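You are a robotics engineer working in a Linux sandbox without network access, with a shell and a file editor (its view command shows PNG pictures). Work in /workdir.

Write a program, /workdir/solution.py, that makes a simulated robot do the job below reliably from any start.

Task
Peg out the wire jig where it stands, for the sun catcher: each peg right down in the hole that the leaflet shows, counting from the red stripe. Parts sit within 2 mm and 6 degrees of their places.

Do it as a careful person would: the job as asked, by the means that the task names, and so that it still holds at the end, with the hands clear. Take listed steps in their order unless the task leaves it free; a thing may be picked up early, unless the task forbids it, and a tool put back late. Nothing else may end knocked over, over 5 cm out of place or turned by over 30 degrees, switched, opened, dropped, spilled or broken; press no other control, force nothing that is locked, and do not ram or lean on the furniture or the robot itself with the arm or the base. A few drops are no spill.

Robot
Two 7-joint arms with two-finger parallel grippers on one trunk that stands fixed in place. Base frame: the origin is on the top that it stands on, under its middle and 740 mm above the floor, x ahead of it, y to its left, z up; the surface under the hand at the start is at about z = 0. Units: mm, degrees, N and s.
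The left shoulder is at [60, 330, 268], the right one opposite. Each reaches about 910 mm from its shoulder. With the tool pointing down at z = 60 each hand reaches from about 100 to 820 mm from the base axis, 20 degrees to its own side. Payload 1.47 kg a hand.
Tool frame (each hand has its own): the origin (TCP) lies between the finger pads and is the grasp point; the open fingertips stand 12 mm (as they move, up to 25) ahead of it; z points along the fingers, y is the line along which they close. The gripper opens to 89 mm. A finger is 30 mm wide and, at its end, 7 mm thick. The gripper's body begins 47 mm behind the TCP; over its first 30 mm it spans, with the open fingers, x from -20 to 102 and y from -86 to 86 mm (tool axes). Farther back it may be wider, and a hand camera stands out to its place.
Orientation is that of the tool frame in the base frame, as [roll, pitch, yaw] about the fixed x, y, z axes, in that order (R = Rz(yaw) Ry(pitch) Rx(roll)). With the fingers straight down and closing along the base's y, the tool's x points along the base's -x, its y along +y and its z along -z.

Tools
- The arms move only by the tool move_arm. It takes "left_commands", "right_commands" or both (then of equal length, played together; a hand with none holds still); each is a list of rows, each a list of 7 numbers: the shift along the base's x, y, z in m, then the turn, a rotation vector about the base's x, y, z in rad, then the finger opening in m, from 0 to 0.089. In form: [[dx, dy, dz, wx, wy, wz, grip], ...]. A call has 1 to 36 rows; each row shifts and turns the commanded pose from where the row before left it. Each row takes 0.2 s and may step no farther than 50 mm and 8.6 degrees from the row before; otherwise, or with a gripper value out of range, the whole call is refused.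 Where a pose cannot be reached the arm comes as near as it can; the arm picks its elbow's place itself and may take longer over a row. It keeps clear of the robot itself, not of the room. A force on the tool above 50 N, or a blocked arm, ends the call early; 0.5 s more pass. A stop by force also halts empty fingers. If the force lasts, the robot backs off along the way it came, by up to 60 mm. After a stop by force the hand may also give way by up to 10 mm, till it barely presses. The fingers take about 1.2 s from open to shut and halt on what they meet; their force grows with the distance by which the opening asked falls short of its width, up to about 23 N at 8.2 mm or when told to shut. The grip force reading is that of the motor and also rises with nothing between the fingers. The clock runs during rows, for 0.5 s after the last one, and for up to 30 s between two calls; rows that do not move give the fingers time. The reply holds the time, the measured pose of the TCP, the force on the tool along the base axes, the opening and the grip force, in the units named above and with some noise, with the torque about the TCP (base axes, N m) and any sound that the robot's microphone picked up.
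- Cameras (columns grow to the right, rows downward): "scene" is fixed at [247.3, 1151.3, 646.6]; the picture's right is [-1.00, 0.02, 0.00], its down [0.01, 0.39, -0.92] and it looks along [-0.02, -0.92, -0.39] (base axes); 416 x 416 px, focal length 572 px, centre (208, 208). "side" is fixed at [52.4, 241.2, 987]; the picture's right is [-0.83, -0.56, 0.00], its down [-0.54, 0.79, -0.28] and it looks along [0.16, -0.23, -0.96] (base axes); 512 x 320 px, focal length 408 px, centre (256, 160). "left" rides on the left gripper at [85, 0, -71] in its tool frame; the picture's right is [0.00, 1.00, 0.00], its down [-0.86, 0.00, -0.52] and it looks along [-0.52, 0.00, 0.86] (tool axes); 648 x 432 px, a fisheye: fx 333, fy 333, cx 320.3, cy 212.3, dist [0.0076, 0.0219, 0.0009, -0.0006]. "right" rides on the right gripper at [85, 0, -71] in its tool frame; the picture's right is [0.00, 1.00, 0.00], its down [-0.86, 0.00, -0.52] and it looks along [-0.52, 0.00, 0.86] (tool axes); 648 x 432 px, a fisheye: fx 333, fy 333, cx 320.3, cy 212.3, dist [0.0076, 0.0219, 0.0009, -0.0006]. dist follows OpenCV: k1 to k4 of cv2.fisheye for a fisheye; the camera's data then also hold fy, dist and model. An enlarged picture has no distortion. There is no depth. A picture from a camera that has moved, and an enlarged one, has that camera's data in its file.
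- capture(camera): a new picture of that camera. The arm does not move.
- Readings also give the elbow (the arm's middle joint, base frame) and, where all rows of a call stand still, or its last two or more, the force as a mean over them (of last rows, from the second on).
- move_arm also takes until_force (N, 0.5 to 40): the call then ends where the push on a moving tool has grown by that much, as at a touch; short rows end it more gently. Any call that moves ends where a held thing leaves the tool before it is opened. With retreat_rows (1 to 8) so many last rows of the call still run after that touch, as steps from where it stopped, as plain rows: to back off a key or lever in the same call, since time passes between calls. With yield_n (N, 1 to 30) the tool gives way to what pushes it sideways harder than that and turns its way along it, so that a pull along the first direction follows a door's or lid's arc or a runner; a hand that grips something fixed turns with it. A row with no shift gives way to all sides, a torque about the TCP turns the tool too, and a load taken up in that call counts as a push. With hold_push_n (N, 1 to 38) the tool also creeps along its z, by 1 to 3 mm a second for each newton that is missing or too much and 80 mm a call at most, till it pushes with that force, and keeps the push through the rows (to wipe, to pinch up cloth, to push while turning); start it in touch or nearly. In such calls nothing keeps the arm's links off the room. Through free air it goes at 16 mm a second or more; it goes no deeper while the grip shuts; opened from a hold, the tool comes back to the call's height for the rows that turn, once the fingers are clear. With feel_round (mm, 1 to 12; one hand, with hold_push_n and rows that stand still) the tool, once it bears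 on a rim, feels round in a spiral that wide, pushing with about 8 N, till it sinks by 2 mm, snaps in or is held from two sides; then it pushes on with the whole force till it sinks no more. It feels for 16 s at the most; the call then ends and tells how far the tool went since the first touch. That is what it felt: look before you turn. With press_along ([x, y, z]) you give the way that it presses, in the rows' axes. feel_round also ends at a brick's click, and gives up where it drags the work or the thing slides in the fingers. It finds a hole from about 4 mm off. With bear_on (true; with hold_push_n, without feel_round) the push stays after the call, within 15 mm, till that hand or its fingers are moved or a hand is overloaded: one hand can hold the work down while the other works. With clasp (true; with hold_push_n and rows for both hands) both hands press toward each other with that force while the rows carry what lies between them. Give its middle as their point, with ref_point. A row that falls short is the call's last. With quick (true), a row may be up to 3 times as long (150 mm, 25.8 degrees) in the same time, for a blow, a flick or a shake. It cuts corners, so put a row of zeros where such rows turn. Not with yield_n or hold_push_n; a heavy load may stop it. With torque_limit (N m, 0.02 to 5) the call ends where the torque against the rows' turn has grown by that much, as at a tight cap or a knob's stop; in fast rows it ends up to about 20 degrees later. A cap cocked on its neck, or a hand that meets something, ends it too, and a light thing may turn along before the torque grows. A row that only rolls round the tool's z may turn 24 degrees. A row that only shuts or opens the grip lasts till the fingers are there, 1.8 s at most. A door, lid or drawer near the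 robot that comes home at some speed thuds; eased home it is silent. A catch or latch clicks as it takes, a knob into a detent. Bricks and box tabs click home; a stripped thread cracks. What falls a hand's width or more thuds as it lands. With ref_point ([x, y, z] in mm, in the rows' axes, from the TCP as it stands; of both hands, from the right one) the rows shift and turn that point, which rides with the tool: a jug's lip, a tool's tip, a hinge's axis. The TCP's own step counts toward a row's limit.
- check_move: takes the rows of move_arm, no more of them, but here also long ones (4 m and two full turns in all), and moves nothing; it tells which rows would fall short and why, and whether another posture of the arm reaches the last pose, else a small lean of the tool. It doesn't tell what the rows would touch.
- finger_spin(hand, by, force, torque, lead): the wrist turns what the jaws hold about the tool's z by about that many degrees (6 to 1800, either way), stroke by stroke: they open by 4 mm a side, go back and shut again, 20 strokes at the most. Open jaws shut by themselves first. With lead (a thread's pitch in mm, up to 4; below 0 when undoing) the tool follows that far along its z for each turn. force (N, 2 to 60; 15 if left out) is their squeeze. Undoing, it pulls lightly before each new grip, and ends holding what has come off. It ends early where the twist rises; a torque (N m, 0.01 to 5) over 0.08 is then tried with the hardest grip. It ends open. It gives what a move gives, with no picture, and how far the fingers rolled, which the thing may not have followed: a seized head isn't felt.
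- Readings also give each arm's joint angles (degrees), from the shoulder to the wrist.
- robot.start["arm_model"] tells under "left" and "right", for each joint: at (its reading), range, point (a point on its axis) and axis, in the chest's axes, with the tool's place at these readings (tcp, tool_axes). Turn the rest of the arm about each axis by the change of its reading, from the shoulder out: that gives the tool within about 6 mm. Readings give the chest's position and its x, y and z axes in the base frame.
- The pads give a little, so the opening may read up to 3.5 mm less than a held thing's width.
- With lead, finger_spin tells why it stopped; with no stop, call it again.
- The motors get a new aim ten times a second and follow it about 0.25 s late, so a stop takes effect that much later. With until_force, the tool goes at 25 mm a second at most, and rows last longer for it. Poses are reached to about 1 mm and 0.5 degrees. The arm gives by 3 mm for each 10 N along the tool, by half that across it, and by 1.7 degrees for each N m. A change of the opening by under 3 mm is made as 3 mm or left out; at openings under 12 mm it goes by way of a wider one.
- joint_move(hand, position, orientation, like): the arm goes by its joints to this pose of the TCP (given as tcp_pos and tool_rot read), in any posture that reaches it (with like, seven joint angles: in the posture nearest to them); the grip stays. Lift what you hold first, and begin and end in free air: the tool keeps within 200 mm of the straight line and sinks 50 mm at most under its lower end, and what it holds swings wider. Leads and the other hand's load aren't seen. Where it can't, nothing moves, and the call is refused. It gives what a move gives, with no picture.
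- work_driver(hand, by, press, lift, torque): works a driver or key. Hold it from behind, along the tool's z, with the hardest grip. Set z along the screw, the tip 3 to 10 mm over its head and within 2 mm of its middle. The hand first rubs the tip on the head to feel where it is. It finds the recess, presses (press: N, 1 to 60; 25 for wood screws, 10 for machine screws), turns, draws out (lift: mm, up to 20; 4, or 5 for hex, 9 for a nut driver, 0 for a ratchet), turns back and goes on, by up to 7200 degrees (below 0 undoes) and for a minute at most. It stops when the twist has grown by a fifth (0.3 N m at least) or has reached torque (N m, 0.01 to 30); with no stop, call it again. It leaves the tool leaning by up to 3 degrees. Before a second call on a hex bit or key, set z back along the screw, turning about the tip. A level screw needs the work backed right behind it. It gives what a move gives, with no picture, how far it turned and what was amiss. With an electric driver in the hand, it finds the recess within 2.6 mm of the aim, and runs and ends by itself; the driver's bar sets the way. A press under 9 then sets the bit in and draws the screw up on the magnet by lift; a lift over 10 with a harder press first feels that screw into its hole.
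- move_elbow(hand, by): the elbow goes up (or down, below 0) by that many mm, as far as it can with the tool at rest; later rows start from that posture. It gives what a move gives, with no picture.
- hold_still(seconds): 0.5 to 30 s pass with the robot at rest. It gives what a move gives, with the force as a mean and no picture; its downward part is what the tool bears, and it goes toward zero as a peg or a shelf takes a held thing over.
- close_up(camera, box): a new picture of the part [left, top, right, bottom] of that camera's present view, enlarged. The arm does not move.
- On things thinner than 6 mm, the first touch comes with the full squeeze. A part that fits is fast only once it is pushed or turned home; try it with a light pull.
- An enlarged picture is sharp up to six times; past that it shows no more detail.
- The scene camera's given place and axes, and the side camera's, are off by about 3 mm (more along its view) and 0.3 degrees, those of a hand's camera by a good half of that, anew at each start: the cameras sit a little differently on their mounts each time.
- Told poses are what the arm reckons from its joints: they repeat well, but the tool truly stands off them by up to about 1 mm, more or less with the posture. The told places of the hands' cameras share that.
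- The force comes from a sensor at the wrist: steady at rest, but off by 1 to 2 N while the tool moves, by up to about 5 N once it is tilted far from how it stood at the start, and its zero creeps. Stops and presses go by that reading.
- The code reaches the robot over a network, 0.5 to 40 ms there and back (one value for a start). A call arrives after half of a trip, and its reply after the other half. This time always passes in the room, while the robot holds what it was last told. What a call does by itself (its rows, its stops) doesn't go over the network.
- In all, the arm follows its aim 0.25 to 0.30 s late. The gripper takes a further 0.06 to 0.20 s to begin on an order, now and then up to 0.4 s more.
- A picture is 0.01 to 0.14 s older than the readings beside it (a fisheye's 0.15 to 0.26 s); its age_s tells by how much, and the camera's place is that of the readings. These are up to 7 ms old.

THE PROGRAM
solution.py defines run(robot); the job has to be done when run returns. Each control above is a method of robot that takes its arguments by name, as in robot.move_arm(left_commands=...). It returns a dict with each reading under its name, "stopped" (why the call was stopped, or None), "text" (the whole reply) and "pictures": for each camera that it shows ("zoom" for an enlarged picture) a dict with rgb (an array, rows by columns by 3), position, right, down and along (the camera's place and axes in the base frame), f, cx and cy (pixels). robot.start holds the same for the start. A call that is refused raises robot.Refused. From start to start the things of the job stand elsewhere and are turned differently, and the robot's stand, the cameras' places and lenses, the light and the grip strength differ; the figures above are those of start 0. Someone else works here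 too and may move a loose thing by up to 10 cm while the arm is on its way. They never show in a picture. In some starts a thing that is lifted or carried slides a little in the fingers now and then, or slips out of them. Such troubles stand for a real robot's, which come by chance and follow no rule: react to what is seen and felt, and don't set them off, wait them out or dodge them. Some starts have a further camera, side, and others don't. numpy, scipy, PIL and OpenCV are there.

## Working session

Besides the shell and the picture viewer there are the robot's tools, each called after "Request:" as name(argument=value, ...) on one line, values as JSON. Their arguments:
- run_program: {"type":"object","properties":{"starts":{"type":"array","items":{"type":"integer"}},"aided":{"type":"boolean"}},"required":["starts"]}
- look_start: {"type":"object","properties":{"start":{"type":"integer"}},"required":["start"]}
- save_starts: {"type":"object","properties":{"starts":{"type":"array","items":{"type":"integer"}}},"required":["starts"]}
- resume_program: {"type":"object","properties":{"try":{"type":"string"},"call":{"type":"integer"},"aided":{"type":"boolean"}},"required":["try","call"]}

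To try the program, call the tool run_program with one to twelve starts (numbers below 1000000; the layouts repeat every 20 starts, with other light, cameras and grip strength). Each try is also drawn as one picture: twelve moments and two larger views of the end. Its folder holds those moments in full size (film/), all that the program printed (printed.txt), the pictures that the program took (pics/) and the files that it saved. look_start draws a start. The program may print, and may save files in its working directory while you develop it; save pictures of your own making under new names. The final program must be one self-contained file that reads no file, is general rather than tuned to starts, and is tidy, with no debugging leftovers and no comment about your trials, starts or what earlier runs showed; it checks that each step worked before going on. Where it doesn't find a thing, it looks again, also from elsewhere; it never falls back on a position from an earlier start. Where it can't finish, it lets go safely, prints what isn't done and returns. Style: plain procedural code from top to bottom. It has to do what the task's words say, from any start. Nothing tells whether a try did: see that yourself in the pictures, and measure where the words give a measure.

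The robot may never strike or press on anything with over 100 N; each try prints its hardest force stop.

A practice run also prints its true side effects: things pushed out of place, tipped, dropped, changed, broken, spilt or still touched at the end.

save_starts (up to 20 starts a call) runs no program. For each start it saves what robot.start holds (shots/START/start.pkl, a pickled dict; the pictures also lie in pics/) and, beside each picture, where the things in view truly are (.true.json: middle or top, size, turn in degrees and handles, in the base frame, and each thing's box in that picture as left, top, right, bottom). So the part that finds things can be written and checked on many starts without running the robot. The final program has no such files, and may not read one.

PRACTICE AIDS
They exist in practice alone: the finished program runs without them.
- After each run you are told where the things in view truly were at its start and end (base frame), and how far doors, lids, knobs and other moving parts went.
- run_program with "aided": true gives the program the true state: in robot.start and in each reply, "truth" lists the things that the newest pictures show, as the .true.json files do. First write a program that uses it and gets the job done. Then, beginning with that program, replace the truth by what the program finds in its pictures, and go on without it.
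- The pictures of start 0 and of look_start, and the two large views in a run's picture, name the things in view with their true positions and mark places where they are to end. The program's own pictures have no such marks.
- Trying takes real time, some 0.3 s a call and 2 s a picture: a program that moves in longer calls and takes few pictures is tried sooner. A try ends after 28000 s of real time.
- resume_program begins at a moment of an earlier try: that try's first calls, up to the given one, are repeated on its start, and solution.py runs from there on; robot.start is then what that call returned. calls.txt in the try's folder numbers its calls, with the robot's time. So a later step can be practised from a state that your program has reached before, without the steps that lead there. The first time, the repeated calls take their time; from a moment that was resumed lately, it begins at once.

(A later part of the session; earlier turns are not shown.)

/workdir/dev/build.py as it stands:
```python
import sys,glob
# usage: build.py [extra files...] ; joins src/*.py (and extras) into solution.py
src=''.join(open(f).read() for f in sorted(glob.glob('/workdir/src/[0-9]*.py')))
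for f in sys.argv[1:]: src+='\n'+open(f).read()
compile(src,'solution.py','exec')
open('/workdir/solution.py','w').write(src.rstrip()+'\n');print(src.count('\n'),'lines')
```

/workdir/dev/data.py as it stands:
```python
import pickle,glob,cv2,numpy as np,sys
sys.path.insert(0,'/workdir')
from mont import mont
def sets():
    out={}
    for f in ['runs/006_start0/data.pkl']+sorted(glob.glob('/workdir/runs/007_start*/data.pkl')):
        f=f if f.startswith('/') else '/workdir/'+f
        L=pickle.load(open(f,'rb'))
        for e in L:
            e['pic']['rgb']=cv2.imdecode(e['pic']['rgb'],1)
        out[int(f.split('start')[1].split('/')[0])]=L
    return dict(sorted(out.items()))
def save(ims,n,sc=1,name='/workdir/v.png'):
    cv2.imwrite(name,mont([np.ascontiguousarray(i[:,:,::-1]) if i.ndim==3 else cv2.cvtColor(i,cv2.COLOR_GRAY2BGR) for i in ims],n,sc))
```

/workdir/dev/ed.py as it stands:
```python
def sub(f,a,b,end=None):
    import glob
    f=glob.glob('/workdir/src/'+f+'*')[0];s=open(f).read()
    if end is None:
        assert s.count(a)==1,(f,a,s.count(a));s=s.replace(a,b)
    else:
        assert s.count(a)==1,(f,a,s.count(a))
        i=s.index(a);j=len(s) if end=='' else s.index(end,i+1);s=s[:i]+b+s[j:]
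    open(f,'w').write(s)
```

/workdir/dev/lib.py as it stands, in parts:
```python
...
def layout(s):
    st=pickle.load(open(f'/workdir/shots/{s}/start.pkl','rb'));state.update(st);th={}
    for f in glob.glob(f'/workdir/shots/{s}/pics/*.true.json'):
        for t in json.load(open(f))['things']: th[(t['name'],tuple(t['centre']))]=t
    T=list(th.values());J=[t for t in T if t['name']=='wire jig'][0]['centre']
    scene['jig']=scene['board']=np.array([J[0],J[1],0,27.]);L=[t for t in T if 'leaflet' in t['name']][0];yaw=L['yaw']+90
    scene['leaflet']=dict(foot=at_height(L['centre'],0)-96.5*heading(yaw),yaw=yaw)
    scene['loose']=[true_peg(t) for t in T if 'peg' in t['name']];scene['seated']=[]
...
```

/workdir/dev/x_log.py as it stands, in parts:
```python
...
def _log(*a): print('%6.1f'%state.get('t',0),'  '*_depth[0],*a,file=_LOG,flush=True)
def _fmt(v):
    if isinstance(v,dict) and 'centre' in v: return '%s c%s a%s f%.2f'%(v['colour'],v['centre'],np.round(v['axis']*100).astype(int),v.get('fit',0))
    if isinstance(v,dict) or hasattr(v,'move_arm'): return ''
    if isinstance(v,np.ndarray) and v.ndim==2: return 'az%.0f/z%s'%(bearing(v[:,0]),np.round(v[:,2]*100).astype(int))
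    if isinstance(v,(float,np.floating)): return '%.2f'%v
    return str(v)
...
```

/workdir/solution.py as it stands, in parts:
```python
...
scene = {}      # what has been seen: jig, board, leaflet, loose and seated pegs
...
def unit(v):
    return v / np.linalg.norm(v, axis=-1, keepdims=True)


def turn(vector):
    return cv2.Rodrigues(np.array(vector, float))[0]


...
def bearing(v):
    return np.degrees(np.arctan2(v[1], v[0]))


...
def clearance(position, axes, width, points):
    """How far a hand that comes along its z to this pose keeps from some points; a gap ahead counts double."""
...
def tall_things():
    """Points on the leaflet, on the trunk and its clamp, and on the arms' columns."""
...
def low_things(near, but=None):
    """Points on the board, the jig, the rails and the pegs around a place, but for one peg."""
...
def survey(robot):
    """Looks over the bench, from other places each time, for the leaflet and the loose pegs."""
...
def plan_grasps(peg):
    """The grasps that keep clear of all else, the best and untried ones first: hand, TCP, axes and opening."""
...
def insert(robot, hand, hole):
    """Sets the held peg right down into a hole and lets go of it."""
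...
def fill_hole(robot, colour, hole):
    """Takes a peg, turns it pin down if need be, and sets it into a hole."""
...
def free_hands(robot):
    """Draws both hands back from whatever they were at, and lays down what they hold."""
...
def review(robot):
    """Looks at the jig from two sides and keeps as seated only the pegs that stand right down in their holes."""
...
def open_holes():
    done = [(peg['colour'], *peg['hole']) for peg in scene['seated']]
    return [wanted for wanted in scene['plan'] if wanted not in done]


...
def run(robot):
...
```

Request:
run_program(starts=[100,101,102,103,104,105,106,107,108,109])

```text
start 100: the program ran to its end; ended at 642 s after 533 calls; force stops 0; side effects: none; picture: runs/022_start100/film.png
truly, at the start (base frame, mm): large blue peg middle [363.0, 158.0, 28.0], turned 61.0 degrees; large blue peg middle [257.0, -160.0, 30.0], turned -90.0 degrees; medium red peg middle [259.0, 88.0, 20.0], turned -179.0 degrees; medium red peg middle [388.0, -185.0, 12.0], turned -65.0 degrees; small gold peg middle [205.0, 181.0, 28.0], turned 132.0 degrees; small gold peg middle [298.0, 86.0, 28.0], turned -72.0 degrees; small gold peg middle [211.0, -115.0, 28.0], turned -168.0 degrees; small gold peg middle [327.0, -118.0, 28.0], turned 34.0 degrees; jig leaflet middle [537.0, 26.0, 133.0], turned -93.0 degrees; wire jig middle [280.0, -15.0, 19.0], turned -90.0 degrees; green project board middle [280.0, -15.0, 13.0], turned -90.0 degrees; orange thread cone middle [640.0, 363.0, 38.0], turned 90.0 degrees; blue thread cone middle [657.0, 305.0, 38.0], turned 90.0 degrees; beeswax cake middle [535.0, 510.0, 7.0], turned 90.0 degrees; green thread cone middle [655.0, 420.0, 38.0], turned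 90.0 degrees
truly, at the end (base frame, mm): large blue peg middle [261.0, -15.0, 32.0], turned 31.0 degrees; large blue peg middle [299.0, -15.0, 32.0], turned -133.0 degrees; medium red peg middle [280.0, -53.0, 32.0], turned 101.0 degrees; medium red peg middle [280.0, 23.0, 32.0], turned -82.0 degrees; small gold peg middle [337.0, -15.0, 32.0], turned 116.0 degrees; small gold peg middle [242.0, -53.0, 32.0], turned -132.0 degrees; small gold peg middle [223.0, -15.0, 32.0], turned 117.0 degrees; small gold peg middle [242.0, 23.0, 32.0], turned 4.0 degrees; beeswax cake middle [535.0, 510.0, 7.0], turned 90.0 degrees; brass wire reel middle [645.0, -395.0, 15.0], turned 90.0 degrees; silver wire reel middle [630.0, -480.0, 15.0], turned 90.0 degrees; steel bench block middle [530.0, -560.0, 10.0], turned 98.0 degrees; green thread cone middle [655.0, 420.0, 38.0], turned 90.0 degrees; orange thread cone middle [640.0, 363.0, 38.0], turned 90.0 degrees; copper wire reel middle [640.0, -565.0, 15.0], turned 90.0 degrees; blue thread cone middle [657.0, 305.0, 38.0], turned 90.0 degrees
Taking stock: there is no room to take the red peg at [ 394. -188.   10.].
Taking stock: there is no room to take the red peg at [ 393. -187.   11.].
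Done: every peg stands in its hole.

start 101: the program ran to its end; ended at 463 s after 393 calls; force stops 0; side effects: none; picture: runs/022_start101/film.png
truly, at the start (base frame, mm): large blue peg middle [296.0, 135.0, 28.0], turned -105.0 degrees; large blue peg middle [179.0, -175.0, 28.0], turned 37.0 degrees; medium red peg middle [194.0, 118.0, 28.0], turned -25.0 degrees; medium red peg middle [340.0, -182.0, 17.0], turned 74.0 degrees; small gold peg middle [151.0, 135.0, 28.0], turned 41.0 degrees; small gold peg middle [252.0, 80.0, 30.0], turned -90.0 degrees; small gold peg middle [116.0, -152.0, 17.0], turned -176.0 degrees; small gold peg middle [267.0, -168.0, 28.0], turned -177.0 degrees; jig leaflet middle [468.0, -13.0, 133.0], turned -89.0 degrees; wire jig middle [230.0, -65.0, 19.0], turned -90.0 degrees; green project board middle [230.0, -65.0, 13.0], turned -90.0 degrees; orange thread cone middle [590.0, 313.0, 38.0], turned 90.0 degrees; blue thread cone middle [607.0, 255.0, 38.0], turned 90.0 degrees; green thread cone middle [605.0, 370.0, 38.0], turned 90.0 degrees; beeswax cake middle [485.0, 460.0, 7.0], turned 90.0 degrees; ribbon reel middle [580.0, 455.0, 11.0], turned 90.0 degrees
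truly, at the end (base frame, mm): large blue peg middle [249.0, -65.0, 32.0], turned -150.0 degrees; large blue peg middle [211.0, -66.0, 32.0], turned 51.0 degrees; medium red peg middle [230.0, -27.0, 32.0], turned 51.0 degrees; medium red peg middle [230.0, -103.0, 32.0], turned 119.0 degrees; small gold peg middle [287.0, -66.0, 32.0], turned 13.0 degrees; small gold peg middle [192.0, -28.0, 32.0], turned -105.0 degrees; small gold peg middle [173.0, -66.0, 32.0], turned -161.0 degrees; small gold peg middle [192.0, -103.0, 32.0], turned 124.0 degrees; brass wire reel middle [595.0, -445.0, 15.0], turned 90.0 degrees; beeswax cake middle [485.0, 460.0, 7.0], turned 90.0 degrees; ribbon reel middle [580.0, 455.0, 11.0], turned 90.0 degrees; silver wire reel middle [580.0, -530.0, 15.0], turned 90.0 degrees; green thread cone middle [605.0, 370.0, 38.0], turned 90.0 degrees; steel bench block middle [480.0, -610.0, 10.0], turned 98.0 degrees; orange thread cone middle [590.0, 313.0, 38.0], turned 90.0 degrees; copper wire reel middle [590.0, -615.0, 15.0], turned 90.0 degrees
Done: every peg stands in its hole.

start 102: the program ran to its end; ended at 481 s after 389 calls; force stops 0; side effects: none; picture: runs/022_start102/film.png
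truly, at the start (base frame, mm): large blue peg middle [405.0, 202.0, 28.0], turned -170.0 degrees; large blue peg middle [310.0, -22.0, 28.0], turned 113.0 degrees; medium red peg middle [281.0, 300.0, 28.0], turned -36.0 degrees; medium red peg middle [445.0, -3.0, 17.0], turned -13.0 degrees; small gold peg middle [237.0, 277.0, 28.0], turned -168.0 degrees; small gold peg middle [353.0, 230.0, 30.0], turned -90.0 degrees; small gold peg middle [263.0, -60.0, 30.0], turned -90.0 degrees; small gold peg middle [353.0, -60.0, 30.0], turned -90.0 degrees; jig leaflet middle [591.0, 35.0, 133.0], turned -90.0 degrees; wire jig middle [330.0, 85.0, 19.0], turned -90.0 degrees; green project board middle [330.0, 85.0, 13.0], turned -90.0 degrees; beeswax cake middle [585.0, 610.0, 7.0], turned 90.0 degrees
truly, at the end (base frame, mm): large blue peg middle [349.0, 85.0, 32.0], turned 130.0 degrees; large blue peg middle [312.0, 85.0, 32.0], turned 128.0 degrees; medium red peg middle [330.0, 123.0, 32.0], turned -125.0 degrees; medium red peg middle [331.0, 47.0, 32.0], turned -29.0 degrees; small gold peg middle [387.0, 85.0, 32.0], turned 134.0 degrees; small gold peg middle [292.0, 123.0, 32.0], turned -60.0 degrees; small gold peg middle [292.0, 47.0, 32.0], turned -136.0 degrees; small gold peg middle [273.0, 85.0, 32.0], turned -75.0 degrees; steel bench block middle [580.0, -460.0, 10.0], turned 98.0 degrees; beeswax cake middle [585.0, 610.0, 7.0], turned 90.0 degrees; silver wire reel middle [680.0, -380.0, 15.0], turned 90.0 degrees; copper wire reel middle [690.0, -465.0, 15.0], turned 90.0 degrees; brass wire reel middle [695.0, -295.0, 15.0], turned 90.0 degrees; orange thread cone middle [690.0, 463.0, 38.0], turned 90.0 degrees; green thread cone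 middle [705.0, 520.0, 38.0], turned 90.0 degrees; ribbon reel middle [680.0, 605.0, 11.0], turned 90.0 degrees
Done: every peg stands in its hole.

start 103: the program ran to its end; ended at 579 s after 481 calls; force stops 0; side effects: none; picture: runs/022_start103/film.png
truly, at the start (base frame, mm): large blue peg middle [497.0, 152.0, 17.0], turned 92.0 degrees; large blue peg middle [307.0, -210.0, 30.0], turned -90.0 degrees; medium red peg middle [307.0, 80.0, 30.0], turned -90.0 degrees; medium red peg middle [424.0, -235.0, 28.0], turned -19.0 degrees; small gold peg middle [256.0, 166.0, 17.0], turned 10.0 degrees; small gold peg middle [331.0, 49.0, 28.0], turned 41.0 degrees; small gold peg middle [263.0, -210.0, 30.0], turned -90.0 degrees; small gold peg middle [353.0, -210.0, 30.0], turned -90.0 degrees; jig leaflet middle [572.0, -135.0, 133.0], turned -86.0 degrees; wire jig middle [330.0, -65.0, 19.0], turned -90.0 degrees; green project board middle [330.0, -65.0, 13.0], turned -90.0 degrees
truly, at the end (base frame, mm): large blue peg middle [311.0, -65.0, 32.0], turned 178.0 degrees; large blue peg middle [349.0, -65.0, 32.0], turned -45.0 degrees; medium red peg middle [330.0, -103.0, 32.0], turned -121.0 degrees; medium red peg middle [330.0, -27.0, 32.0], turned -64.0 degrees; small gold peg middle [292.0, -103.0, 32.0], turned 100.0 degrees; small gold peg middle [273.0, -65.0, 32.0], turned 27.0 degrees; small gold peg middle [387.0, -65.0, 32.0], turned -90.0 degrees; small gold peg middle [292.0, -27.0, 32.0], turned -79.0 degrees; beeswax cake middle [585.0, 460.0, 7.0], turned 90.0 degrees; jig leaflet middle [572.0, -135.0, 133.0], turned -86.0 degrees; brass wire reel middle [695.0, -445.0, 15.0], turned 90.0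 degrees; silver wire reel middle [680.0, -530.0, 15.0], turned 90.0 degrees; ribbon reel middle [680.0, 455.0, 11.0], turned 90.0 degrees; steel bench block middle [580.0, -610.0, 10.0], turned 98.0 degrees; green thread cone middle [705.0, 370.0, 38.0], turned 90.0 degrees; orange thread cone middle [690.0, 313.0, 38.0], turned 90.0 degrees
Taking stock: the right hand did not get to [ 353. -209.   72.] (stopped in row 5 (right hand): the held thing left the tool; the commanded pose is now the measured one).
Done: every peg stands in its hole.

start 104: the program ran to its end; ended at 439 s after 370 calls; force stops 0; side effects: none; picture: runs/022_start104/film.png
truly, at the start (base frame, mm): large blue peg middle [398.0, 130.0, 30.0], turned -90.0 degrees; large blue peg middle [308.0, -160.0, 30.0], turned -90.0 degrees; medium red peg middle [307.0, 99.0, 28.0], turned 147.0 degrees; medium red peg middle [426.0, -232.0, 28.0], turned -49.0 degrees; small gold peg middle [270.0, 101.0, 28.0], turned 81.0 degrees; small gold peg middle [362.0, 95.0, 28.0], turned -28.0 degrees; small gold peg middle [263.0, -160.0, 30.0], turned -90.0 degrees; small gold peg middle [353.0, -160.0, 30.0], turned -90.0 degrees; jig leaflet middle [594.0, -81.0, 133.0], turned -87.0 degrees; wire jig middle [330.0, -15.0, 19.0], turned -90.0 degrees; green project board middle [330.0, -15.0, 13.0], turned -90.0 degrees; blue thread cone middle [707.0, 305.0, 38.0], turned 90.0 degrees; orange thread cone middle [690.0, 363.0, 38.0], turned 90.0 degrees; beeswax cake middle [585.0, 510.0, 7.0], turned 90.0 degrees
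truly, at the end (base frame, mm): large blue peg middle [311.0, -15.0, 32.0], turned -120.0 degrees; large blue peg middle [349.0, -15.0, 32.0], turned -135.0 degrees; medium red peg middle [330.0, -53.0, 32.0], turned -153.0 degrees; medium red peg middle [330.0, 23.0, 32.0], turned 41.0 degrees; small gold peg middle [292.0, 23.0, 32.0], turned -69.0 degrees; small gold peg middle [273.0, -15.0, 32.0], turned -43.0 degrees; small gold peg middle [292.0, -53.0, 32.0], turned -138.0 degrees; small gold peg middle [387.0, -15.0, 32.0], turned -134.0 degrees; beeswax cake middle [585.0, 510.0, 7.0], turned 90.0 degrees; brass wire reel middle [695.0, -395.0, 15.0], turned 90.0 degrees; steel bench block middle [580.0, -560.0, 10.0], turned 98.0 degrees; silver wire reel middle [680.0, -480.0, 15.0], turned 90.0 degrees; ribbon reel middle [680.0, 505.0, 11.0], turned 90.0 degrees; jig leaflet middle [594.0, -81.0, 133.0], turned -87.0 degrees; copper wire reel middle [690.0, -565.0, 15.0], turned 90.0 degrees
Done: every peg stands in its hole.

start 105: the program ran to its end; ended at 524 s after 426 calls; force stops 0; side effects: none; picture: runs/022_start105/film.png
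truly, at the start (base frame, mm): large blue peg middle [250.0, 202.0, 28.0], turned -109.0 degrees; large blue peg middle [158.0, -160.0, 30.0], turned -90.0 degrees; medium red peg middle [145.0, 181.0, 28.0], turned 62.0 degrees; medium red peg middle [236.0, -125.0, 28.0], turned 168.0 degrees; small gold peg middle [83.0, 140.0, 28.0], turned -7.0 degrees; small gold peg middle [207.0, 159.0, 28.0], turned 84.0 degrees; small gold peg middle [118.0, -179.0, 30.0], turned 8.0 degrees; small gold peg middle [178.0, -124.0, 28.0], turned 87.0 degrees; jig leaflet middle [410.0, -29.0, 133.0], turned -89.0 degrees; beeswax cake middle [435.0, 510.0, 7.0], turned 90.0 degrees; green thread cone middle [555.0, 420.0, 38.0], turned 90.0 degrees; orange thread cone middle [540.0, 363.0, 38.0], turned 90.0 degrees; ribbon reel middle [530.0, 505.0, 11.0], turned 90.0 degrees; blue thread cone middle [557.0, 305.0, 38.0], turned 90.0 degrees; wire jig middle [180.0, -15.0, 19.0], turned -90.0 degrees; green project board middle [180.0, -15.0, 13.0], turned -90.0 degrees
truly, at the end (base frame, mm): large blue peg middle [199.0, -14.0, 32.0], turned -109.0 degrees; large blue peg middle [161.0, -15.0, 32.0], turned -90.0 degrees; medium red peg middle [181.0, -52.0, 32.0], turned 46.0 degrees; medium red peg middle [180.0, 23.0, 32.0], turned -85.0 degrees; small gold peg middle [124.0, -15.0, 32.0], turned 172.0 degrees; small gold peg middle [143.0, -53.0, 32.0], turned 24.0 degrees; small gold peg middle [237.0, -15.0, 32.0], turned -38.0 degrees; small gold peg middle [142.0, 23.0, 32.0], turned 57.0 degrees; brass wire reel middle [545.0, -395.0, 15.0], turned 90.0 degrees; silver wire reel middle [530.0, -480.0, 15.0], turned 90.0 degrees; beeswax cake middle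 [435.0, 510.0, 7.0], turned 90.0 degrees; ribbon reel middle [530.0, 505.0, 11.0], turned 90.0 degrees; green thread cone middle [555.0, 420.0, 38.0], turned 90.0 degrees; orange thread cone middle [540.0, 363.0, 38.0], turned 90.0 degrees; steel bench block middle [430.0, -560.0, 10.0], turned 98.0 degrees; copper wire reel middle [540.0, -565.0, 15.0], turned 90.0 degrees
Done: every peg stands in its hole.

start 106: the program ran to its end; ended at 460 s after 387 calls; force stops 0; side effects: none; picture: runs/022_start106/film.png
truly, at the start (base frame, mm): large blue peg middle [386.0, 144.0, 17.0], turned -167.0 degrees; large blue peg middle [228.0, -73.0, 28.0], turned -15.0 degrees; medium red peg middle [257.0, 180.0, 30.0], turned -90.0 degrees; medium red peg middle [368.0, -150.0, 28.0], turned 144.0 degrees; small gold peg middle [182.0, 234.0, 28.0], turned 159.0 degrees; small gold peg middle [307.0, 152.0, 28.0], turned 171.0 degrees; small gold peg middle [212.0, -110.0, 30.0], turned -90.0 degrees; small gold peg middle [306.0, -81.0, 28.0], turned -96.0 degrees; jig leaflet middle [529.0, 10.0, 133.0], turned -92.0 degrees; beeswax cake middle [535.0, 560.0, 7.0], turned 90.0 degrees; wire jig middle [280.0, 35.0, 19.0], turned -90.0 degrees; green project board middle [280.0, 35.0, 13.0], turned -90.0 degrees; orange thread cone middle [640.0, 413.0, 38.0], turned 90.0 degrees; green thread cone middle [655.0, 470.0, 38.0], turned 90.0 degrees; ribbon reel middle [630.0, 555.0, 11.0], turned 90.0 degrees; blue thread cone middle [657.0, 355.0, 38.0], turned 90.0 degrees
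truly, at the end (base frame, mm): large blue peg middle [299.0, 35.0, 32.0], turned -107.0 degrees; large blue peg middle [261.0, 35.0, 32.0], turned 1.0 degrees; medium red peg middle [280.0, 73.0, 32.0], turned -15.0 degrees; medium red peg middle [280.0, -3.0, 32.0], turned 159.0 degrees; small gold peg middle [337.0, 35.0, 32.0], turned 69.0 degrees; small gold peg middle [242.0, 73.0, 32.0], turned 157.0 degrees; small gold peg middle [223.0, 35.0, 32.0], turned -45.0 degrees; small gold peg middle [242.0, -3.0, 32.0], turned -141.0 degrees; beeswax cake middle [535.0, 560.0, 7.0], turned 90.0 degrees; steel bench block middle [530.0, -510.0, 10.0], turned 98.0 degrees; silver wire reel middle [630.0, -430.0, 15.0], turned 90.0 degrees; brass wire reel middle [645.0, -345.0, 15.0], turned 90.0 degrees; ribbon reel middle [630.0, 555.0, 11.0], turned 90.0 degrees; green thread cone middle [655.0, 470.0, 38.0], turned 90.0 degrees; copper wire reel middle [640.0, -515.0, 15.0], turned 90.0 degrees; orange thread cone middle [640.0, 413.0, 38.0], turned 90.0 degrees
Done: every peg stands in its hole.

start 107: the program ran to its end; ended at 788 s after 610 calls; force stops 0; side effects: none; picture: runs/022_start107/film.png
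truly, at the start (base frame, mm): large blue peg middle [368.0, 247.0, 28.0], turned 138.0 degrees; large blue peg middle [258.0, -110.0, 30.0], turned -90.0 degrees; medium red peg middle [282.0, 259.0, 17.0], turned -173.0 degrees; medium red peg middle [384.0, -135.0, 17.0], turned -73.0 degrees; small gold peg middle [201.0, 261.0, 17.0], turned -162.0 degrees; small gold peg middle [302.0, 277.0, 6.0], turned -167.0 degrees; small gold peg middle [176.0, -117.0, 17.0], turned 139.0 degrees; small gold peg middle [303.0, -110.0, 30.0], turned -90.0 degrees; jig leaflet middle [513.0, -48.0, 133.0], turned -90.0 degrees; wire jig middle [280.0, 35.0, 19.0], turned -90.0 degrees; beeswax cake middle [535.0, 560.0, 7.0], turned 90.0 degrees; green project board middle [280.0, 35.0, 13.0], turned -90.0 degrees; ribbon reel middle [630.0, 555.0, 11.0], turned 90.0 degrees; green thread cone middle [655.0, 470.0, 38.0], turned 90.0 degrees; orange thread cone middle [640.0, 413.0, 38.0], turned 90.0 degrees; blue thread cone middle [657.0, 355.0, 38.0], turned 90.0 degrees
truly, at the end (base frame, mm): large blue peg middle [300.0, 35.0, 32.0], turned 18.0 degrees; large blue peg middle [262.0, 35.0, 32.0], turned -75.0 degrees; medium red peg middle [280.0, 73.0, 32.0], turned 97.0 degrees; medium red peg middle [281.0, -3.0, 32.0], turned -148.0 degrees; small gold peg middle [338.0, 35.0, 32.0], turned 86.0 degrees; small gold peg middle [243.0, 73.0, 32.0], turned 145.0 degrees; small gold peg middle [242.0, -3.0, 32.0], turned 155.0 degrees; small gold peg middle [223.0, 35.0, 32.0], turned -90.0 degrees; beeswax cake middle [535.0, 560.0, 7.0], turned 90.0 degrees; steel bench block middle [530.0, -510.0, 10.0], turned 98.0 degrees; silver wire reel middle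 [630.0, -430.0, 15.0], turned 90.0 degrees; brass wire reel middle [645.0, -345.0, 15.0], turned 90.0 degrees; ribbon reel middle [630.0, 555.0, 11.0], turned 90.0 degrees; green thread cone middle [655.0, 470.0, 38.0], turned 90.0 degrees; copper wire reel middle [640.0, -515.0, 15.0], turned 90.0 degrees; orange thread cone middle [640.0, 413.0, 38.0], turned 90.0 degrees
Taking stock: the right arm was stopped on its way: stopped (right hand): the held thing left the tool; the commanded pose is now the measured one.
Done: every peg stands in its hole.

start 108: the program ran to its end; ended at 546 s after 452 calls; force stops 0; side effects: none; picture: runs/022_start108/film.png
truly, at the start (base frame, mm): large blue peg middle [411.0, 274.0, 17.0], turned -97.0 degrees; large blue peg middle [308.0, -160.0, 30.0], turned -90.0 degrees; medium red peg middle [278.0, 201.0, 28.0], turned -75.0 degrees; medium red peg middle [469.0, -148.0, 9.0], turned -92.0 degrees; small gold peg middle [262.0, 130.0, 30.0], turned -90.0 degrees; small gold peg middle [337.0, 100.0, 28.0], turned -170.0 degrees; small gold peg middle [237.0, -139.0, 28.0], turned -171.0 degrees; small gold peg middle [374.0, -126.0, 28.0], turned -77.0 degrees; jig leaflet middle [592.0, -95.0, 133.0], turned -90.0 degrees; wire jig middle [330.0, -15.0, 19.0], turned -90.0 degrees; green project board middle [330.0, -15.0, 13.0], turned -90.0 degrees; orange thread cone middle [690.0, 363.0, 38.0], turned 90.0 degrees; beeswax cake middle [585.0, 510.0, 7.0], turned 90.0 degrees; blue thread cone middle [707.0, 305.0, 38.0], turned 90.0 degrees; green thread cone middle [705.0, 420.0, 38.0], turned 90.0 degrees; ribbon reel middle [680.0, 505.0, 11.0], turned 90.0 degrees
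truly, at the end (base frame, mm): large blue peg middle [312.0, -15.0, 32.0], turned -43.0 degrees; large blue peg middle [350.0, -15.0, 32.0], turned -45.0 degrees; medium red peg middle [330.0, 23.0, 32.0], turned -180.0 degrees; medium red peg middle [330.0, -53.0, 32.0], turned -77.0 degrees; small gold peg middle [387.0, -15.0, 32.0], turned -149.0 degrees; small gold peg middle [273.0, -15.0, 32.0], turned 175.0 degrees; small gold peg middle [293.0, -53.0, 32.0], turned 143.0 degrees; small gold peg middle [292.0, 23.0, 32.0], turned -63.0 degrees; beeswax cake middle [585.0, 510.0, 7.0], turned 90.0 degrees; brass wire reel middle [695.0, -395.0, 15.0], turned 90.0 degrees; steel bench block middle [580.0, -560.0, 10.0], turned 98.0 degrees; silver wire reel middle [680.0, -480.0, 15.0], turned 90.0 degrees; jig leaflet middle [592.0, -95.0, 133.0], turned -90.0 degrees; ribbon reel middle [680.0, 505.0, 11.0], turned 90.0 degrees; green thread cone middle [705.0, 420.0, 38.0], turned 90.0 degrees; orange thread cone middle [690.0, 363.0, 38.0], turned 90.0 degrees
Done: every peg stands in its hole.

start 109: the program ran to its end; ended at 471 s after 395 calls; force stops 0; side effects: none; picture: runs/022_start109/film.png
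truly, at the start (base frame, mm): large blue peg middle [428.0, 150.0, 28.0], turned 137.0 degrees; large blue peg middle [309.0, -76.0, 28.0], turned -70.0 degrees; medium red peg middle [308.0, 180.0, 30.0], turned -90.0 degrees; medium red peg middle [418.0, -68.0, 28.0], turned -23.0 degrees; small gold peg middle [220.0, 179.0, 17.0], turned 18.0 degrees; small gold peg middle [353.0, 180.0, 30.0], turned -90.0 degrees; small gold peg middle [260.0, -130.0, 30.0], turned 75.0 degrees; small gold peg middle [348.0, -133.0, 28.0], turned -75.0 degrees; jig leaflet middle [588.0, -32.0, 133.0], turned -82.0 degrees; wire jig middle [330.0, 35.0, 19.0], turned -90.0 degrees; green project board middle [330.0, 35.0, 13.0], turned -90.0 degrees; beeswax cake middle [585.0, 560.0, 7.0], turned 90.0 degrees; orange thread cone middle [690.0, 413.0, 38.0], turned 90.0 degrees; green thread cone middle [705.0, 470.0, 38.0], turned 90.0 degrees; blue thread cone middle [707.0, 355.0, 38.0], turned 90.0 degrees; ribbon reel middle [680.0, 555.0, 11.0], turned 90.0 degrees
truly, at the end (base frame, mm): large blue peg middle [311.0, 35.0, 32.0], turned 107.0 degrees; large blue peg middle [349.0, 35.0, 32.0], turned -114.0 degrees; medium red peg middle [330.0, 73.0, 32.0], turned -14.0 degrees; medium red peg middle [330.0, -3.0, 32.0], turned -54.0 degrees; small gold peg middle [388.0, 35.0, 32.0], turned 18.0 degrees; small gold peg middle [293.0, -3.0, 32.0], turned -165.0 degrees; small gold peg middle [274.0, 35.0, 32.0], turned 105.0 degrees; small gold peg middle [292.0, 73.0, 32.0], turned 150.0 degrees; steel bench block middle [580.0, -510.0, 10.0], turned 98.0 degrees; silver wire reel middle [680.0, -430.0, 15.0], turned 90.0 degrees; brass wire reel middle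 [695.0, -345.0, 15.0], turned 90.0 degrees; copper wire reel middle [690.0, -515.0, 15.0], turned 90.0 degrees; orange thread cone middle [690.0, 413.0, 38.0], turned 90.0 degrees; blue thread cone middle [707.0, 355.0, 38.0], turned 90.0 degrees; jig leaflet middle [588.0, -32.0, 133.0], turned -82.0 degrees
Done: every peg stands in its hole.
```

View /workdir/runs/022_start100/film.png

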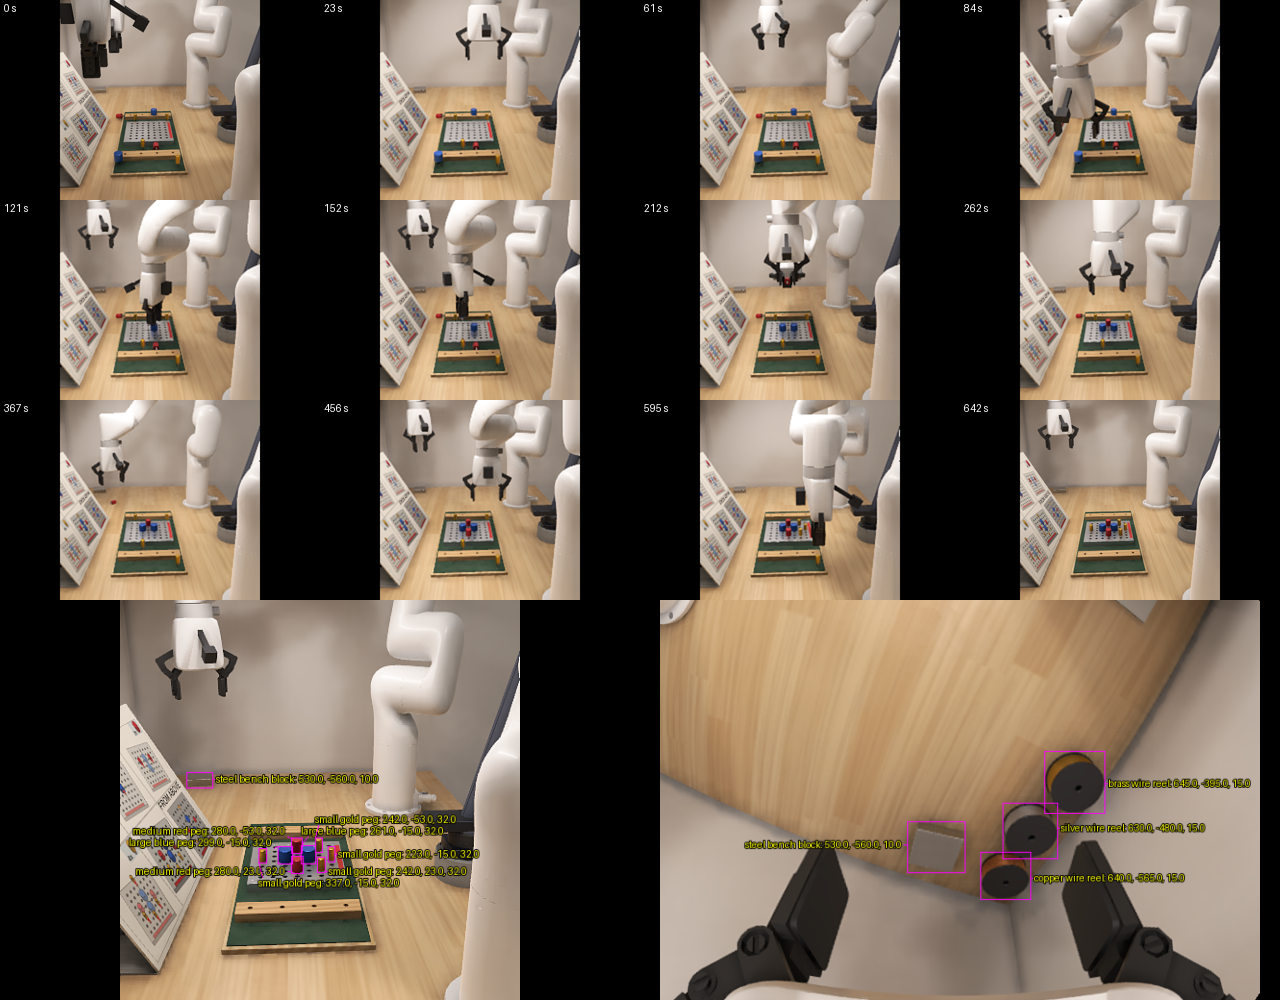

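```bash
cd /workdir && md5sum solution.py dev/clean_v1.py && cat > /tmp/t14.py <<'EOF'
import sys,time; sys.path.insert(0,'/workdir/dev')
from lib import *
from collections import Counter
# how sure is a grasp for each peg of each layout, with the errors that the pictures leave?
rng=np.random.default_rng(0)
for s in map(int,sys.argv[1:]):
    layout(s);scene.update(hand='right',tried=[],chosen=[])
    base=list(scene['loose']);jig=scene['jig'].copy();out=[]
    seen=[]
    for p in base:
        if all(np.linalg.norm(p['centre']-q['centre'])>8 for q in seen): seen.append(p)
    for k,p in enumerate(seen):
        ok=0;N=8
        for _ in range(N):
            scene['jig']=scene['board']=jig+[*rng.normal(0,.6,2),rng.normal(0,.2),0]
            q=dict(p,centre=p['centre']+rng.normal(0,.6,3))
            if abs(p['axis'][2])<.9: q['axis']=turn(rng.normal(0,.03,3))@p['axis']
            scene['loose']=[dict(o,centre=o['centre']+rng.normal(0,2,3)) for o in seen if o is not p]+[q]
            ok+=any(plan_grasps(q))
        if ok<N: out.append((p['colour'],p['centre'].round(),p['axis'].round(2),ok))
    print(s,len(seen),out,flush=True)
EOF
timeout 560 python /tmp/t14.py $(seq 0 19)
```

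```text
566684a99e404275d0e1a225e2a0003b  solution.py
566684a99e404275d0e1a225e2a0003b  dev/clean_v1.py
0 8 []
1 8 []
2 8 []
3 8 []
4 8 []
5 8 []
6 8 []
7 8 [('gold', array([303., 271.,   6.]), array([-0.22,  0.97, -0.  ]), 1)]
8 8 []
9 8 []
10 8 []
11 8 []
12 8 []
13 8 []
14 8 []
15 8 []
```

```bash
cd /workdir && cat > dev/x_why.py <<'EOF'
_mr=make_room
def make_room(robot,peg):
    _log('NO GRASP',_fmt(peg),peg['centre'].tolist(),peg['axis'].tolist(),scene['leaflet'],scene['jig'].tolist(),scene['board'].tolist())
    return _mr(robot,peg)
EOF
python dev/build.py dev/x_log.py dev/x_why.py
```

```text
1546 lines
```

Request:
run_program(starts=[100], aided=true)

```text
start 100: the program ran to its end; ended at 584 s after 470 calls; force stops 0; side effects: none; picture: runs/023_start100/film.png
truly, at the start (base frame, mm): large blue peg middle [363.0, 158.0, 28.0], turned 61.0 degrees; large blue peg middle [257.0, -160.0, 30.0], turned -90.0 degrees; medium red peg middle [259.0, 88.0, 20.0], turned -179.0 degrees; medium red peg middle [388.0, -185.0, 12.0], turned -65.0 degrees; small gold peg middle [205.0, 181.0, 28.0], turned 132.0 degrees; small gold peg middle [298.0, 86.0, 28.0], turned -72.0 degrees; small gold peg middle [211.0, -115.0, 28.0], turned -168.0 degrees; small gold peg middle [327.0, -118.0, 28.0], turned 34.0 degrees; jig leaflet middle [537.0, 26.0, 133.0], turned -93.0 degrees; wire jig middle [280.0, -15.0, 19.0], turned -90.0 degrees; green project board middle [280.0, -15.0, 13.0], turned -90.0 degrees; orange thread cone middle [640.0, 363.0, 38.0], turned 90.0 degrees; blue thread cone middle [657.0, 305.0, 38.0], turned 90.0 degrees; beeswax cake middle [535.0, 510.0, 7.0], turned 90.0 degrees; green thread cone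 middle [655.0, 420.0, 38.0], turned 90.0 degrees
truly, at the end (base frame, mm): large blue peg middle [261.0, -16.0, 32.0], turned 31.0 degrees; large blue peg middle [299.0, -16.0, 32.0], turned -135.0 degrees; medium red peg middle [280.0, -54.0, 32.0], turned 101.0 degrees; medium red peg middle [280.0, 22.0, 32.0], turned -82.0 degrees; small gold peg middle [337.0, -15.0, 32.0], turned 132.0 degrees; small gold peg middle [242.0, -54.0, 32.0], turned -132.0 degrees; small gold peg middle [223.0, -15.0, 32.0], turned 117.0 degrees; small gold peg middle [242.0, 23.0, 32.0], turned 4.0 degrees; beeswax cake middle [535.0, 510.0, 7.0], turned 90.0 degrees; brass wire reel middle [645.0, -395.0, 15.0], turned 90.0 degrees; silver wire reel middle [630.0, -480.0, 15.0], turned 90.0 degrees; steel bench block middle [530.0, -560.0, 10.0], turned 98.0 degrees; green thread cone middle [655.0, 420.0, 38.0], turned 90.0 degrees; orange thread cone middle [640.0, 363.0, 38.0], turned 90.0 degrees; copper wire reel middle [640.0, -565.0, 15.0], turned 90.0 degrees; blue thread cone middle [657.0, 305.0, 38.0], turned 90.0 degrees
Done: every peg stands in its hole.
```

```bash
cd /workdir && cp dev/clean_v1.py solution.py; grep "NO GRASP\|survey\|inspect red\|pick\b" runs/023_start100/log.txt | cut -c1-420
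```

```text
  31.0   -> survey ({'foot': array([437.8,  33.7,   0. ]), 'yaw': np.float64(-3.0)}, ['b[ 258. -161.   34.]', 'b[362. 160.  30.]', 'r[258.  83.  16.]', 'r[ 397. -189.    5.]', 'g[ 328. -118.   32.]', 'g[297.  87.  33.]', 'g[203. 184.  28.]', 'g[ 211. -116.   30.]'])
 105.3     -> pick ('left', 'az-0/z[   0    0 -100]')
 146.8     -> pick ('left', 'az-120/z[  -1    0 -100]')
 174.3     -> inspect red c[258.7  82.3  19.3] a[ -2 100   0] f1.00 true d[ 0.4 -0.3  0.7] tilt 90
 192.7     -> pick ('left', 'az92/z[   0    0 -100]')
 256.8     -> inspect red c[ 393.6 -187.5   10.2] a[-89  43  15] f0.95 true d[-0.3 -0.1  0.9] tilt 102
 272.2     -> pick ('right', 'az154/z[ 23 -11 -97]')
 293.0     -> inspect red c[ 434.8 -323.     8.7] a[51 86  0] f0.93 true d[ 0.1 -0.2  0.3] tilt 90
 309.2     -> pick ('right', 'az59/z[   0    0 -100]')
 398.6     -> pick ('left', 'az-90/z[   0    0 -100]')
 451.4     -> pick ('left', 'az-90/z[   0    0 -100]')
 494.8     -> pick ('left', 'az180/z[   1    0 -100]')
 550.5     -> pick ('right', 'az180/z[  -1    1 -100]')
```

```bash
cd /workdir && md5sum solution.py && cat > /tmp/t15.py <<'EOF'
import sys,time; sys.path.insert(0,'/workdir/dev')
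from lib import *
layout(0);scene.update(hand='right',tried=[],chosen=[],loose=[]);print(scene['leaflet'])
for foot,yaw in (([437.8,33.7,0],-3.),([436,33.7,0],-3.),([437.8,33.7,0],-4.5),([440,30,0],-1.5)):
  scene['leaflet']=dict(foot=np.array(foot),yaw=yaw)
  for az in (0.12,0.19,0.22):
    row=[]
    for z in (10,11):
        peg=dict(colour='red',centre=np.array([393.6,-187.5,z]),axis=unit(np.array([-.89,.43,az])))
        G=list(itertools.islice(plan_grasps(peg),40))
        row.append((len(G),[(g[0][0],round(bearing(g[2][:,0])),round(clearance(g[1],g[2],g[3],low_things(peg['centre'],peg)),1),round(clearance(g[1],g[2],g[3],tall_things()),1)) for g in G[:2]]))
    print(foot,yaw,az,row,flush=True)
EOF
timeout 300 python /tmp/t15.py; sed -n '/^def grasp_options/,/^def backed_off/p' src/80_handle.py
```

```text
566684a99e404275d0e1a225e2a0003b  solution.py
{'foot': array([440.56,  29.37,   0.  ]), 'yaw': -2.0}
[437.8, 33.7, 0] -3.0 0.12 [(2, [('r', 154, np.float64(2.0), np.float64(10.0)), ('l', 154, np.float64(2.0), np.float64(10.0))]), (2, [('r', 154, np.float64(2.2), np.float64(9.8)), ('l', 154, np.float64(2.2), np.float64(9.8))])]
[437.8, 33.7, 0] -3.0 0.19 [(2, [('r', 154, np.float64(2.0), np.float64(10.0)), ('l', 154, np.float64(2.0), np.float64(10.0))]), (2, [('r', 154, np.float64(2.2), np.float64(9.8)), ('l', 154, np.float64(2.2), np.float64(9.8))])]
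[437.8, 33.7, 0] -3.0 0.22 [(2, [('r', 154, np.float64(2.1), np.float64(10.0)), ('l', 154, np.float64(2.1), np.float64(10.0))]), (2, [('r', 154, np.float64(2.2), np.float64(9.8)), ('l', 154, np.float64(2.2), np.float64(9.8))])]
[436, 33.7, 0] -3.0 0.12 [(2, [('r', 154, np.float64(2.0), np.float64(8.3)), ('l', 154, np.float64(2.0), np.float64(8.3))]), (2, [('r', 154, np.float64(2.2), np.float64(8.1)), ('l', 154, np.float64(2.2), np.float64(8.1))])]
[436, 33.7, 0] -3.0 0.19 [(2, [('r', 154, np.float64(2.0), np.float64(8.3)), ('l', 154, np.float64(2.0), np.float64(8.3))]), (2, [('r', 154, np.float64(2.2), np.float64(8.1)), ('l', 154, np.float64(2.2), np.float64(8.1))])]
[436, 33.7, 0] -3.0 0.22 [(2, [('r', 154, np.float64(2.1), np.float64(8.3)), ('l', 154, np.float64(2.1), np.float64(8.3))]), (2, [('r', 154, np.float64(2.2), np.float64(8.1)), ('l', 154, np.float64(2.2), np.float64(8.1))])]
[437.8, 33.7, 0] -4.5 0.12 [(0, []), (0, [])]
[437.8, 33.7, 0] -4.5 0.19 [(0, []), (0, [])]
[437.8, 33.7, 0] -4.5 0.22 [(0, []), (0, [])]
[440, 30, 0] -1.5 0.12 [(18, [('r', 154, np.float64(5.9), np.float64(8.8)), ('r', 154, np.float64(2.3), np.float64(10.1))]), (20, [('r', 154, np.float64(5.9), np.float64(8.8)), ('r', 154, np.float64(5.9), np.float64(8.8))])]
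[440, 30, 0] -1.5 0.19 [(18, [('r', 154, np.float64(5.9), np.float64(8.8)), ('r', 154, np.float64(2.3), np.float64(10.1))]), (20, [('r', 154, np.float64(5.9), np.float64(8.8)), ('r', 154, np.float64(5.9), np.float64(8.8))])]
[440, 30, 0] -1.5 0.22 [(18, [('r', 154, np.float64(5.9), np.float64(8.8)), ('r', 154, np.float64(2.3), np.float64(10.1))]), (20, [('r', 154, np.float64(5.9), np.float64(8.8)), ('r', 154, np.float64(5.9), np.float64(8.8))])]
def grasp_options(peg):
    """The ways to take a peg: cost, TCP and tool axes.

    Each is set out by the side on which the camera stands, how far the peg lies along the pads from their middle,
    and how far the fingertips reach past the middle of its head.
    """
    axis = peg['axis']
    if abs(axis[2]) > 0.9:
        sides = range(0, 360, 15 if abs(axis[2]) > 0.99 else 180)
        places = [(abs(along), side, along) for side in sides for along in (0, 7, -7)]
        depths = ((0, 5), (4, 1), (12, -3)) if axis[2] < 0 else ((0, -2),)
    else:
        places = [(0, 0, -17), (2, 0, -15), (4, 0, -13)]        # these leave the head free for the other hand
        places += [(40 + abs(along) / 3, side, along) for side in (0, 180) for along in (0, 7, -7, 12, -12, 16, -16)]
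        if abs(axis[2]) < 0.2:                                  # by its ends or corners, where it lies by a wall
            places += [(70 + abs(side % 180 - 90) + abs(along), side, along) for side in range(0, 360, 15)
                       for along in (0, 5, -5, 9, -9, 13, -13) if 30 < side % 180 < 150]
        depths = ((0, min(RADIUS[peg['colour']] - 2, 7)), (3, 3))
    options = []
    for (cost, side, along), lean in itertools.product(places, (0, -15)):
        axes = down(bearing(axis) + side, lean)
        points = touches(peg, axes[:, 1]) @ axes
        offset = [along, 0, fingertip(np.ptp(points[:, 1]))] - points.mean(axis=0) * (X + Y)
        if cost < 70 or abs(along) + np.ptp(points[:, 0]) / 2 < 13.5:
            options += [(cost + extra - lean, peg['centre'] - axes @ (offset - depth * UP), axes)
                        for extra, depth in depths]
    return options


def plan_grasps(peg):
    """The grasps that keep clear of all else, the best and untried ones first: hand, TCP, axes and opening."""
    low, tall = low_things(peg['centre'], peg), tall_things()
    grasps = []
    for (cost, position, axes), play_each_side in itertools.product(grasp_options(peg), (7, 4)):
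        opening = pad_gap(peg, axes[:, 1]) + 2 * play_each_side
        above_bench = position[2] + 25 * axes[2, 2] - 15 * abs(axes[2, 0])
        gap = clearance(position, axes, opening, low)
        if above_bench > 1.2 and gap > 2 and clearance(position, axes, opening, tall) > 8:
            cost += 25 / min(gap, 10) + (7 - play_each_side)
            cost += 10 * sum(np.linalg.norm(position - place) < 5 and abs(axes[:, 1] @ across) > 0.9
                             for place, across in scene['tried'])
            grasps += [(cost + wrist_turn(hand, position, axes) / 60 + 6 * (hand != scene['hand']),
                        hand, position, axes, opening) for hand in SIDE]
    grasps.sort(key=lambda grasp: grasp[0])
    return (grasp[1:] for grasp in grasps if all(posture(grasp[1], position, grasp[3]) is not None
                                                 for position in (grasp[2], backed_off(grasp[2], grasp[3]))))


def backed_off(position, axes):
```

```bash
cd /workdir && cp -r src /tmp/src_022 && cat > /tmp/e3.py <<'EOF'
import sys; sys.path.insert(0,'/workdir/dev')
from ed import sub
sub('80','''        if above_bench > 1.2 and gap > 2 and clearance(position, axes, opening, tall) > 8:
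            cost += 25 / min(gap, 10) + (7 - play_each_side)
''','''        room = clearance(position, axes, opening, tall) if above_bench > 1.2 and gap > 2 else 0
        if room > 3:
            cost += 25 / min(gap, 10) + 15 * max(9 - room, 0) + (7 - play_each_side)
''')
sub('90','def peg_out(robot):','''def take_stock(robot):
    """Frees the hands, then looks anew at the jig and over the bench."""
    for tries_left in (2, 1, 0):
        try:
            free_hands(robot)
            review(robot)
            survey(robot)
            return
        except Trouble as trouble:
            if not tries_left:
                raise
            print(f'Taking stock again: {trouble}.')


def peg_out(robot):
    """Fills the holes in the leaflet's order; after any trouble it takes stock and goes on."""
    failures = dict.fromkeys(scene['plan'], 0)
    for _ in range(60):
        to_do = [wanted for wanted in open_holes() if failures[wanted] < 6]
        try:
            if to_do:
                fill_hole(robot, to_do[0][0], to_do[0][1:])
                continue
            before = open_holes()
            review(robot)
            if open_holes() == before:
                return
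            for wanted in open_holes():
                failures[wanted] += 2
            survey(robot)
        except Trouble as trouble:
            print(f'Taking stock: {trouble}.')
            if to_do:
                failures[to_do[0]] += 1
            take_stock(robot)


''','def run(robot):')
EOF
python /tmp/e3.py && python dev/build.py && awk 'length>120' solution.py; timeout 300 python /tmp/t15.py | sed 's/np.float64//g' | cut -c1-150; cp solution.py dev/clean_v2.py; md5sum solution.py
```

```text
1497 lines
{'foot': array([440.56,  29.37,   0.  ]), 'yaw': -2.0}
[437.8, 33.7, 0] -3.0 0.12 [(20, [('r', 154, (2.0), (10.0)), ('l', 154, (2.0), (10.0))]), (20, [('r', 154, (2.2), (9.8)), ('l', 154, (2.2), (9.8))])]
[437.8, 33.7, 0] -3.0 0.19 [(20, [('r', 154, (2.0), (10.0)), ('l', 154, (2.0), (10.0))]), (20, [('r', 154, (2.2), (9.8)), ('l', 154, (2.2), (9.8))])]
[437.8, 33.7, 0] -3.0 0.22 [(20, [('r', 154, (2.1), (10.0)), ('l', 154, (2.1), (10.0))]), (20, [('r', 154, (2.2), (9.8)), ('l', 154, (2.2), (9.8))])]
[436, 33.7, 0] -3.0 0.12 [(20, [('r', 154, (2.0), (8.3)), ('l', 154, (2.0), (8.3))]), (20, [('r', 154, (2.2), (8.1)), ('l', 154, (2.2), (8.1))])]
[436, 33.7, 0] -3.0 0.19 [(20, [('r', 154, (2.0), (8.3)), ('l', 154, (2.0), (8.3))]), (20, [('r', 154, (2.2), (8.1)), ('l', 154, (2.2), (8.1))])]
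[436, 33.7, 0] -3.0 0.22 [(20, [('r', 154, (2.1), (8.3)), ('l', 154, (2.1), (8.3))]), (20, [('r', 154, (2.2), (8.1)), ('l', 154, (2.2), (8.1))])]
[437.8, 33.7, 0] -4.5 0.12 [(2, [('r', 154, (2.0), (4.8)), ('l', 154, (2.0), (4.8))]), (4, [('r', 154, (2.2), (4.7)), ('l', 154, (2.2), (4.7))])]
[437.8, 33.7, 0] -4.5 0.19 [(2, [('r', 154, (2.0), (4.8)), ('l', 154, (2.0), (4.8))]), (4, [('r', 154, (2.2), (4.7)), ('l', 154, (2.2), (4.7))])]
[437.8, 33.7, 0] -4.5 0.22 [(2, [('r', 154, (2.1), (4.8)), ('l', 154, (2.1), (4.8))]), (4, [('r', 154, (2.2), (4.7)), ('l', 154, (2.2), (4.7))])]
[440, 30, 0] -1.5 0.12 [(36, [('r', 154, (2.3), (10.1)), ('r', 154, (5.9), (8.8))]), (36, [('r', 154, (5.9), (8.8)), ('r', 154, (2.3), (11.5))])]
[440, 30, 0] -1.5 0.19 [(36, [('r', 154, (2.3), (10.1)), ('r', 154, (5.9), (8.8))]), (36, [('r', 154, (5.9), (8.8)), ('r', 154, (2.3), (11.5))])]
[440, 30, 0] -1.5 0.22 [(36, [('r', 154, (2.3), (10.1)), ('r', 154, (5.9), (8.8))]), (36, [('r', 154, (5.9), (8.8)), ('r', 154, (2.3), (11.5))])]
a03c5481fca09bba44e525fb6d28a288  solution.py
```

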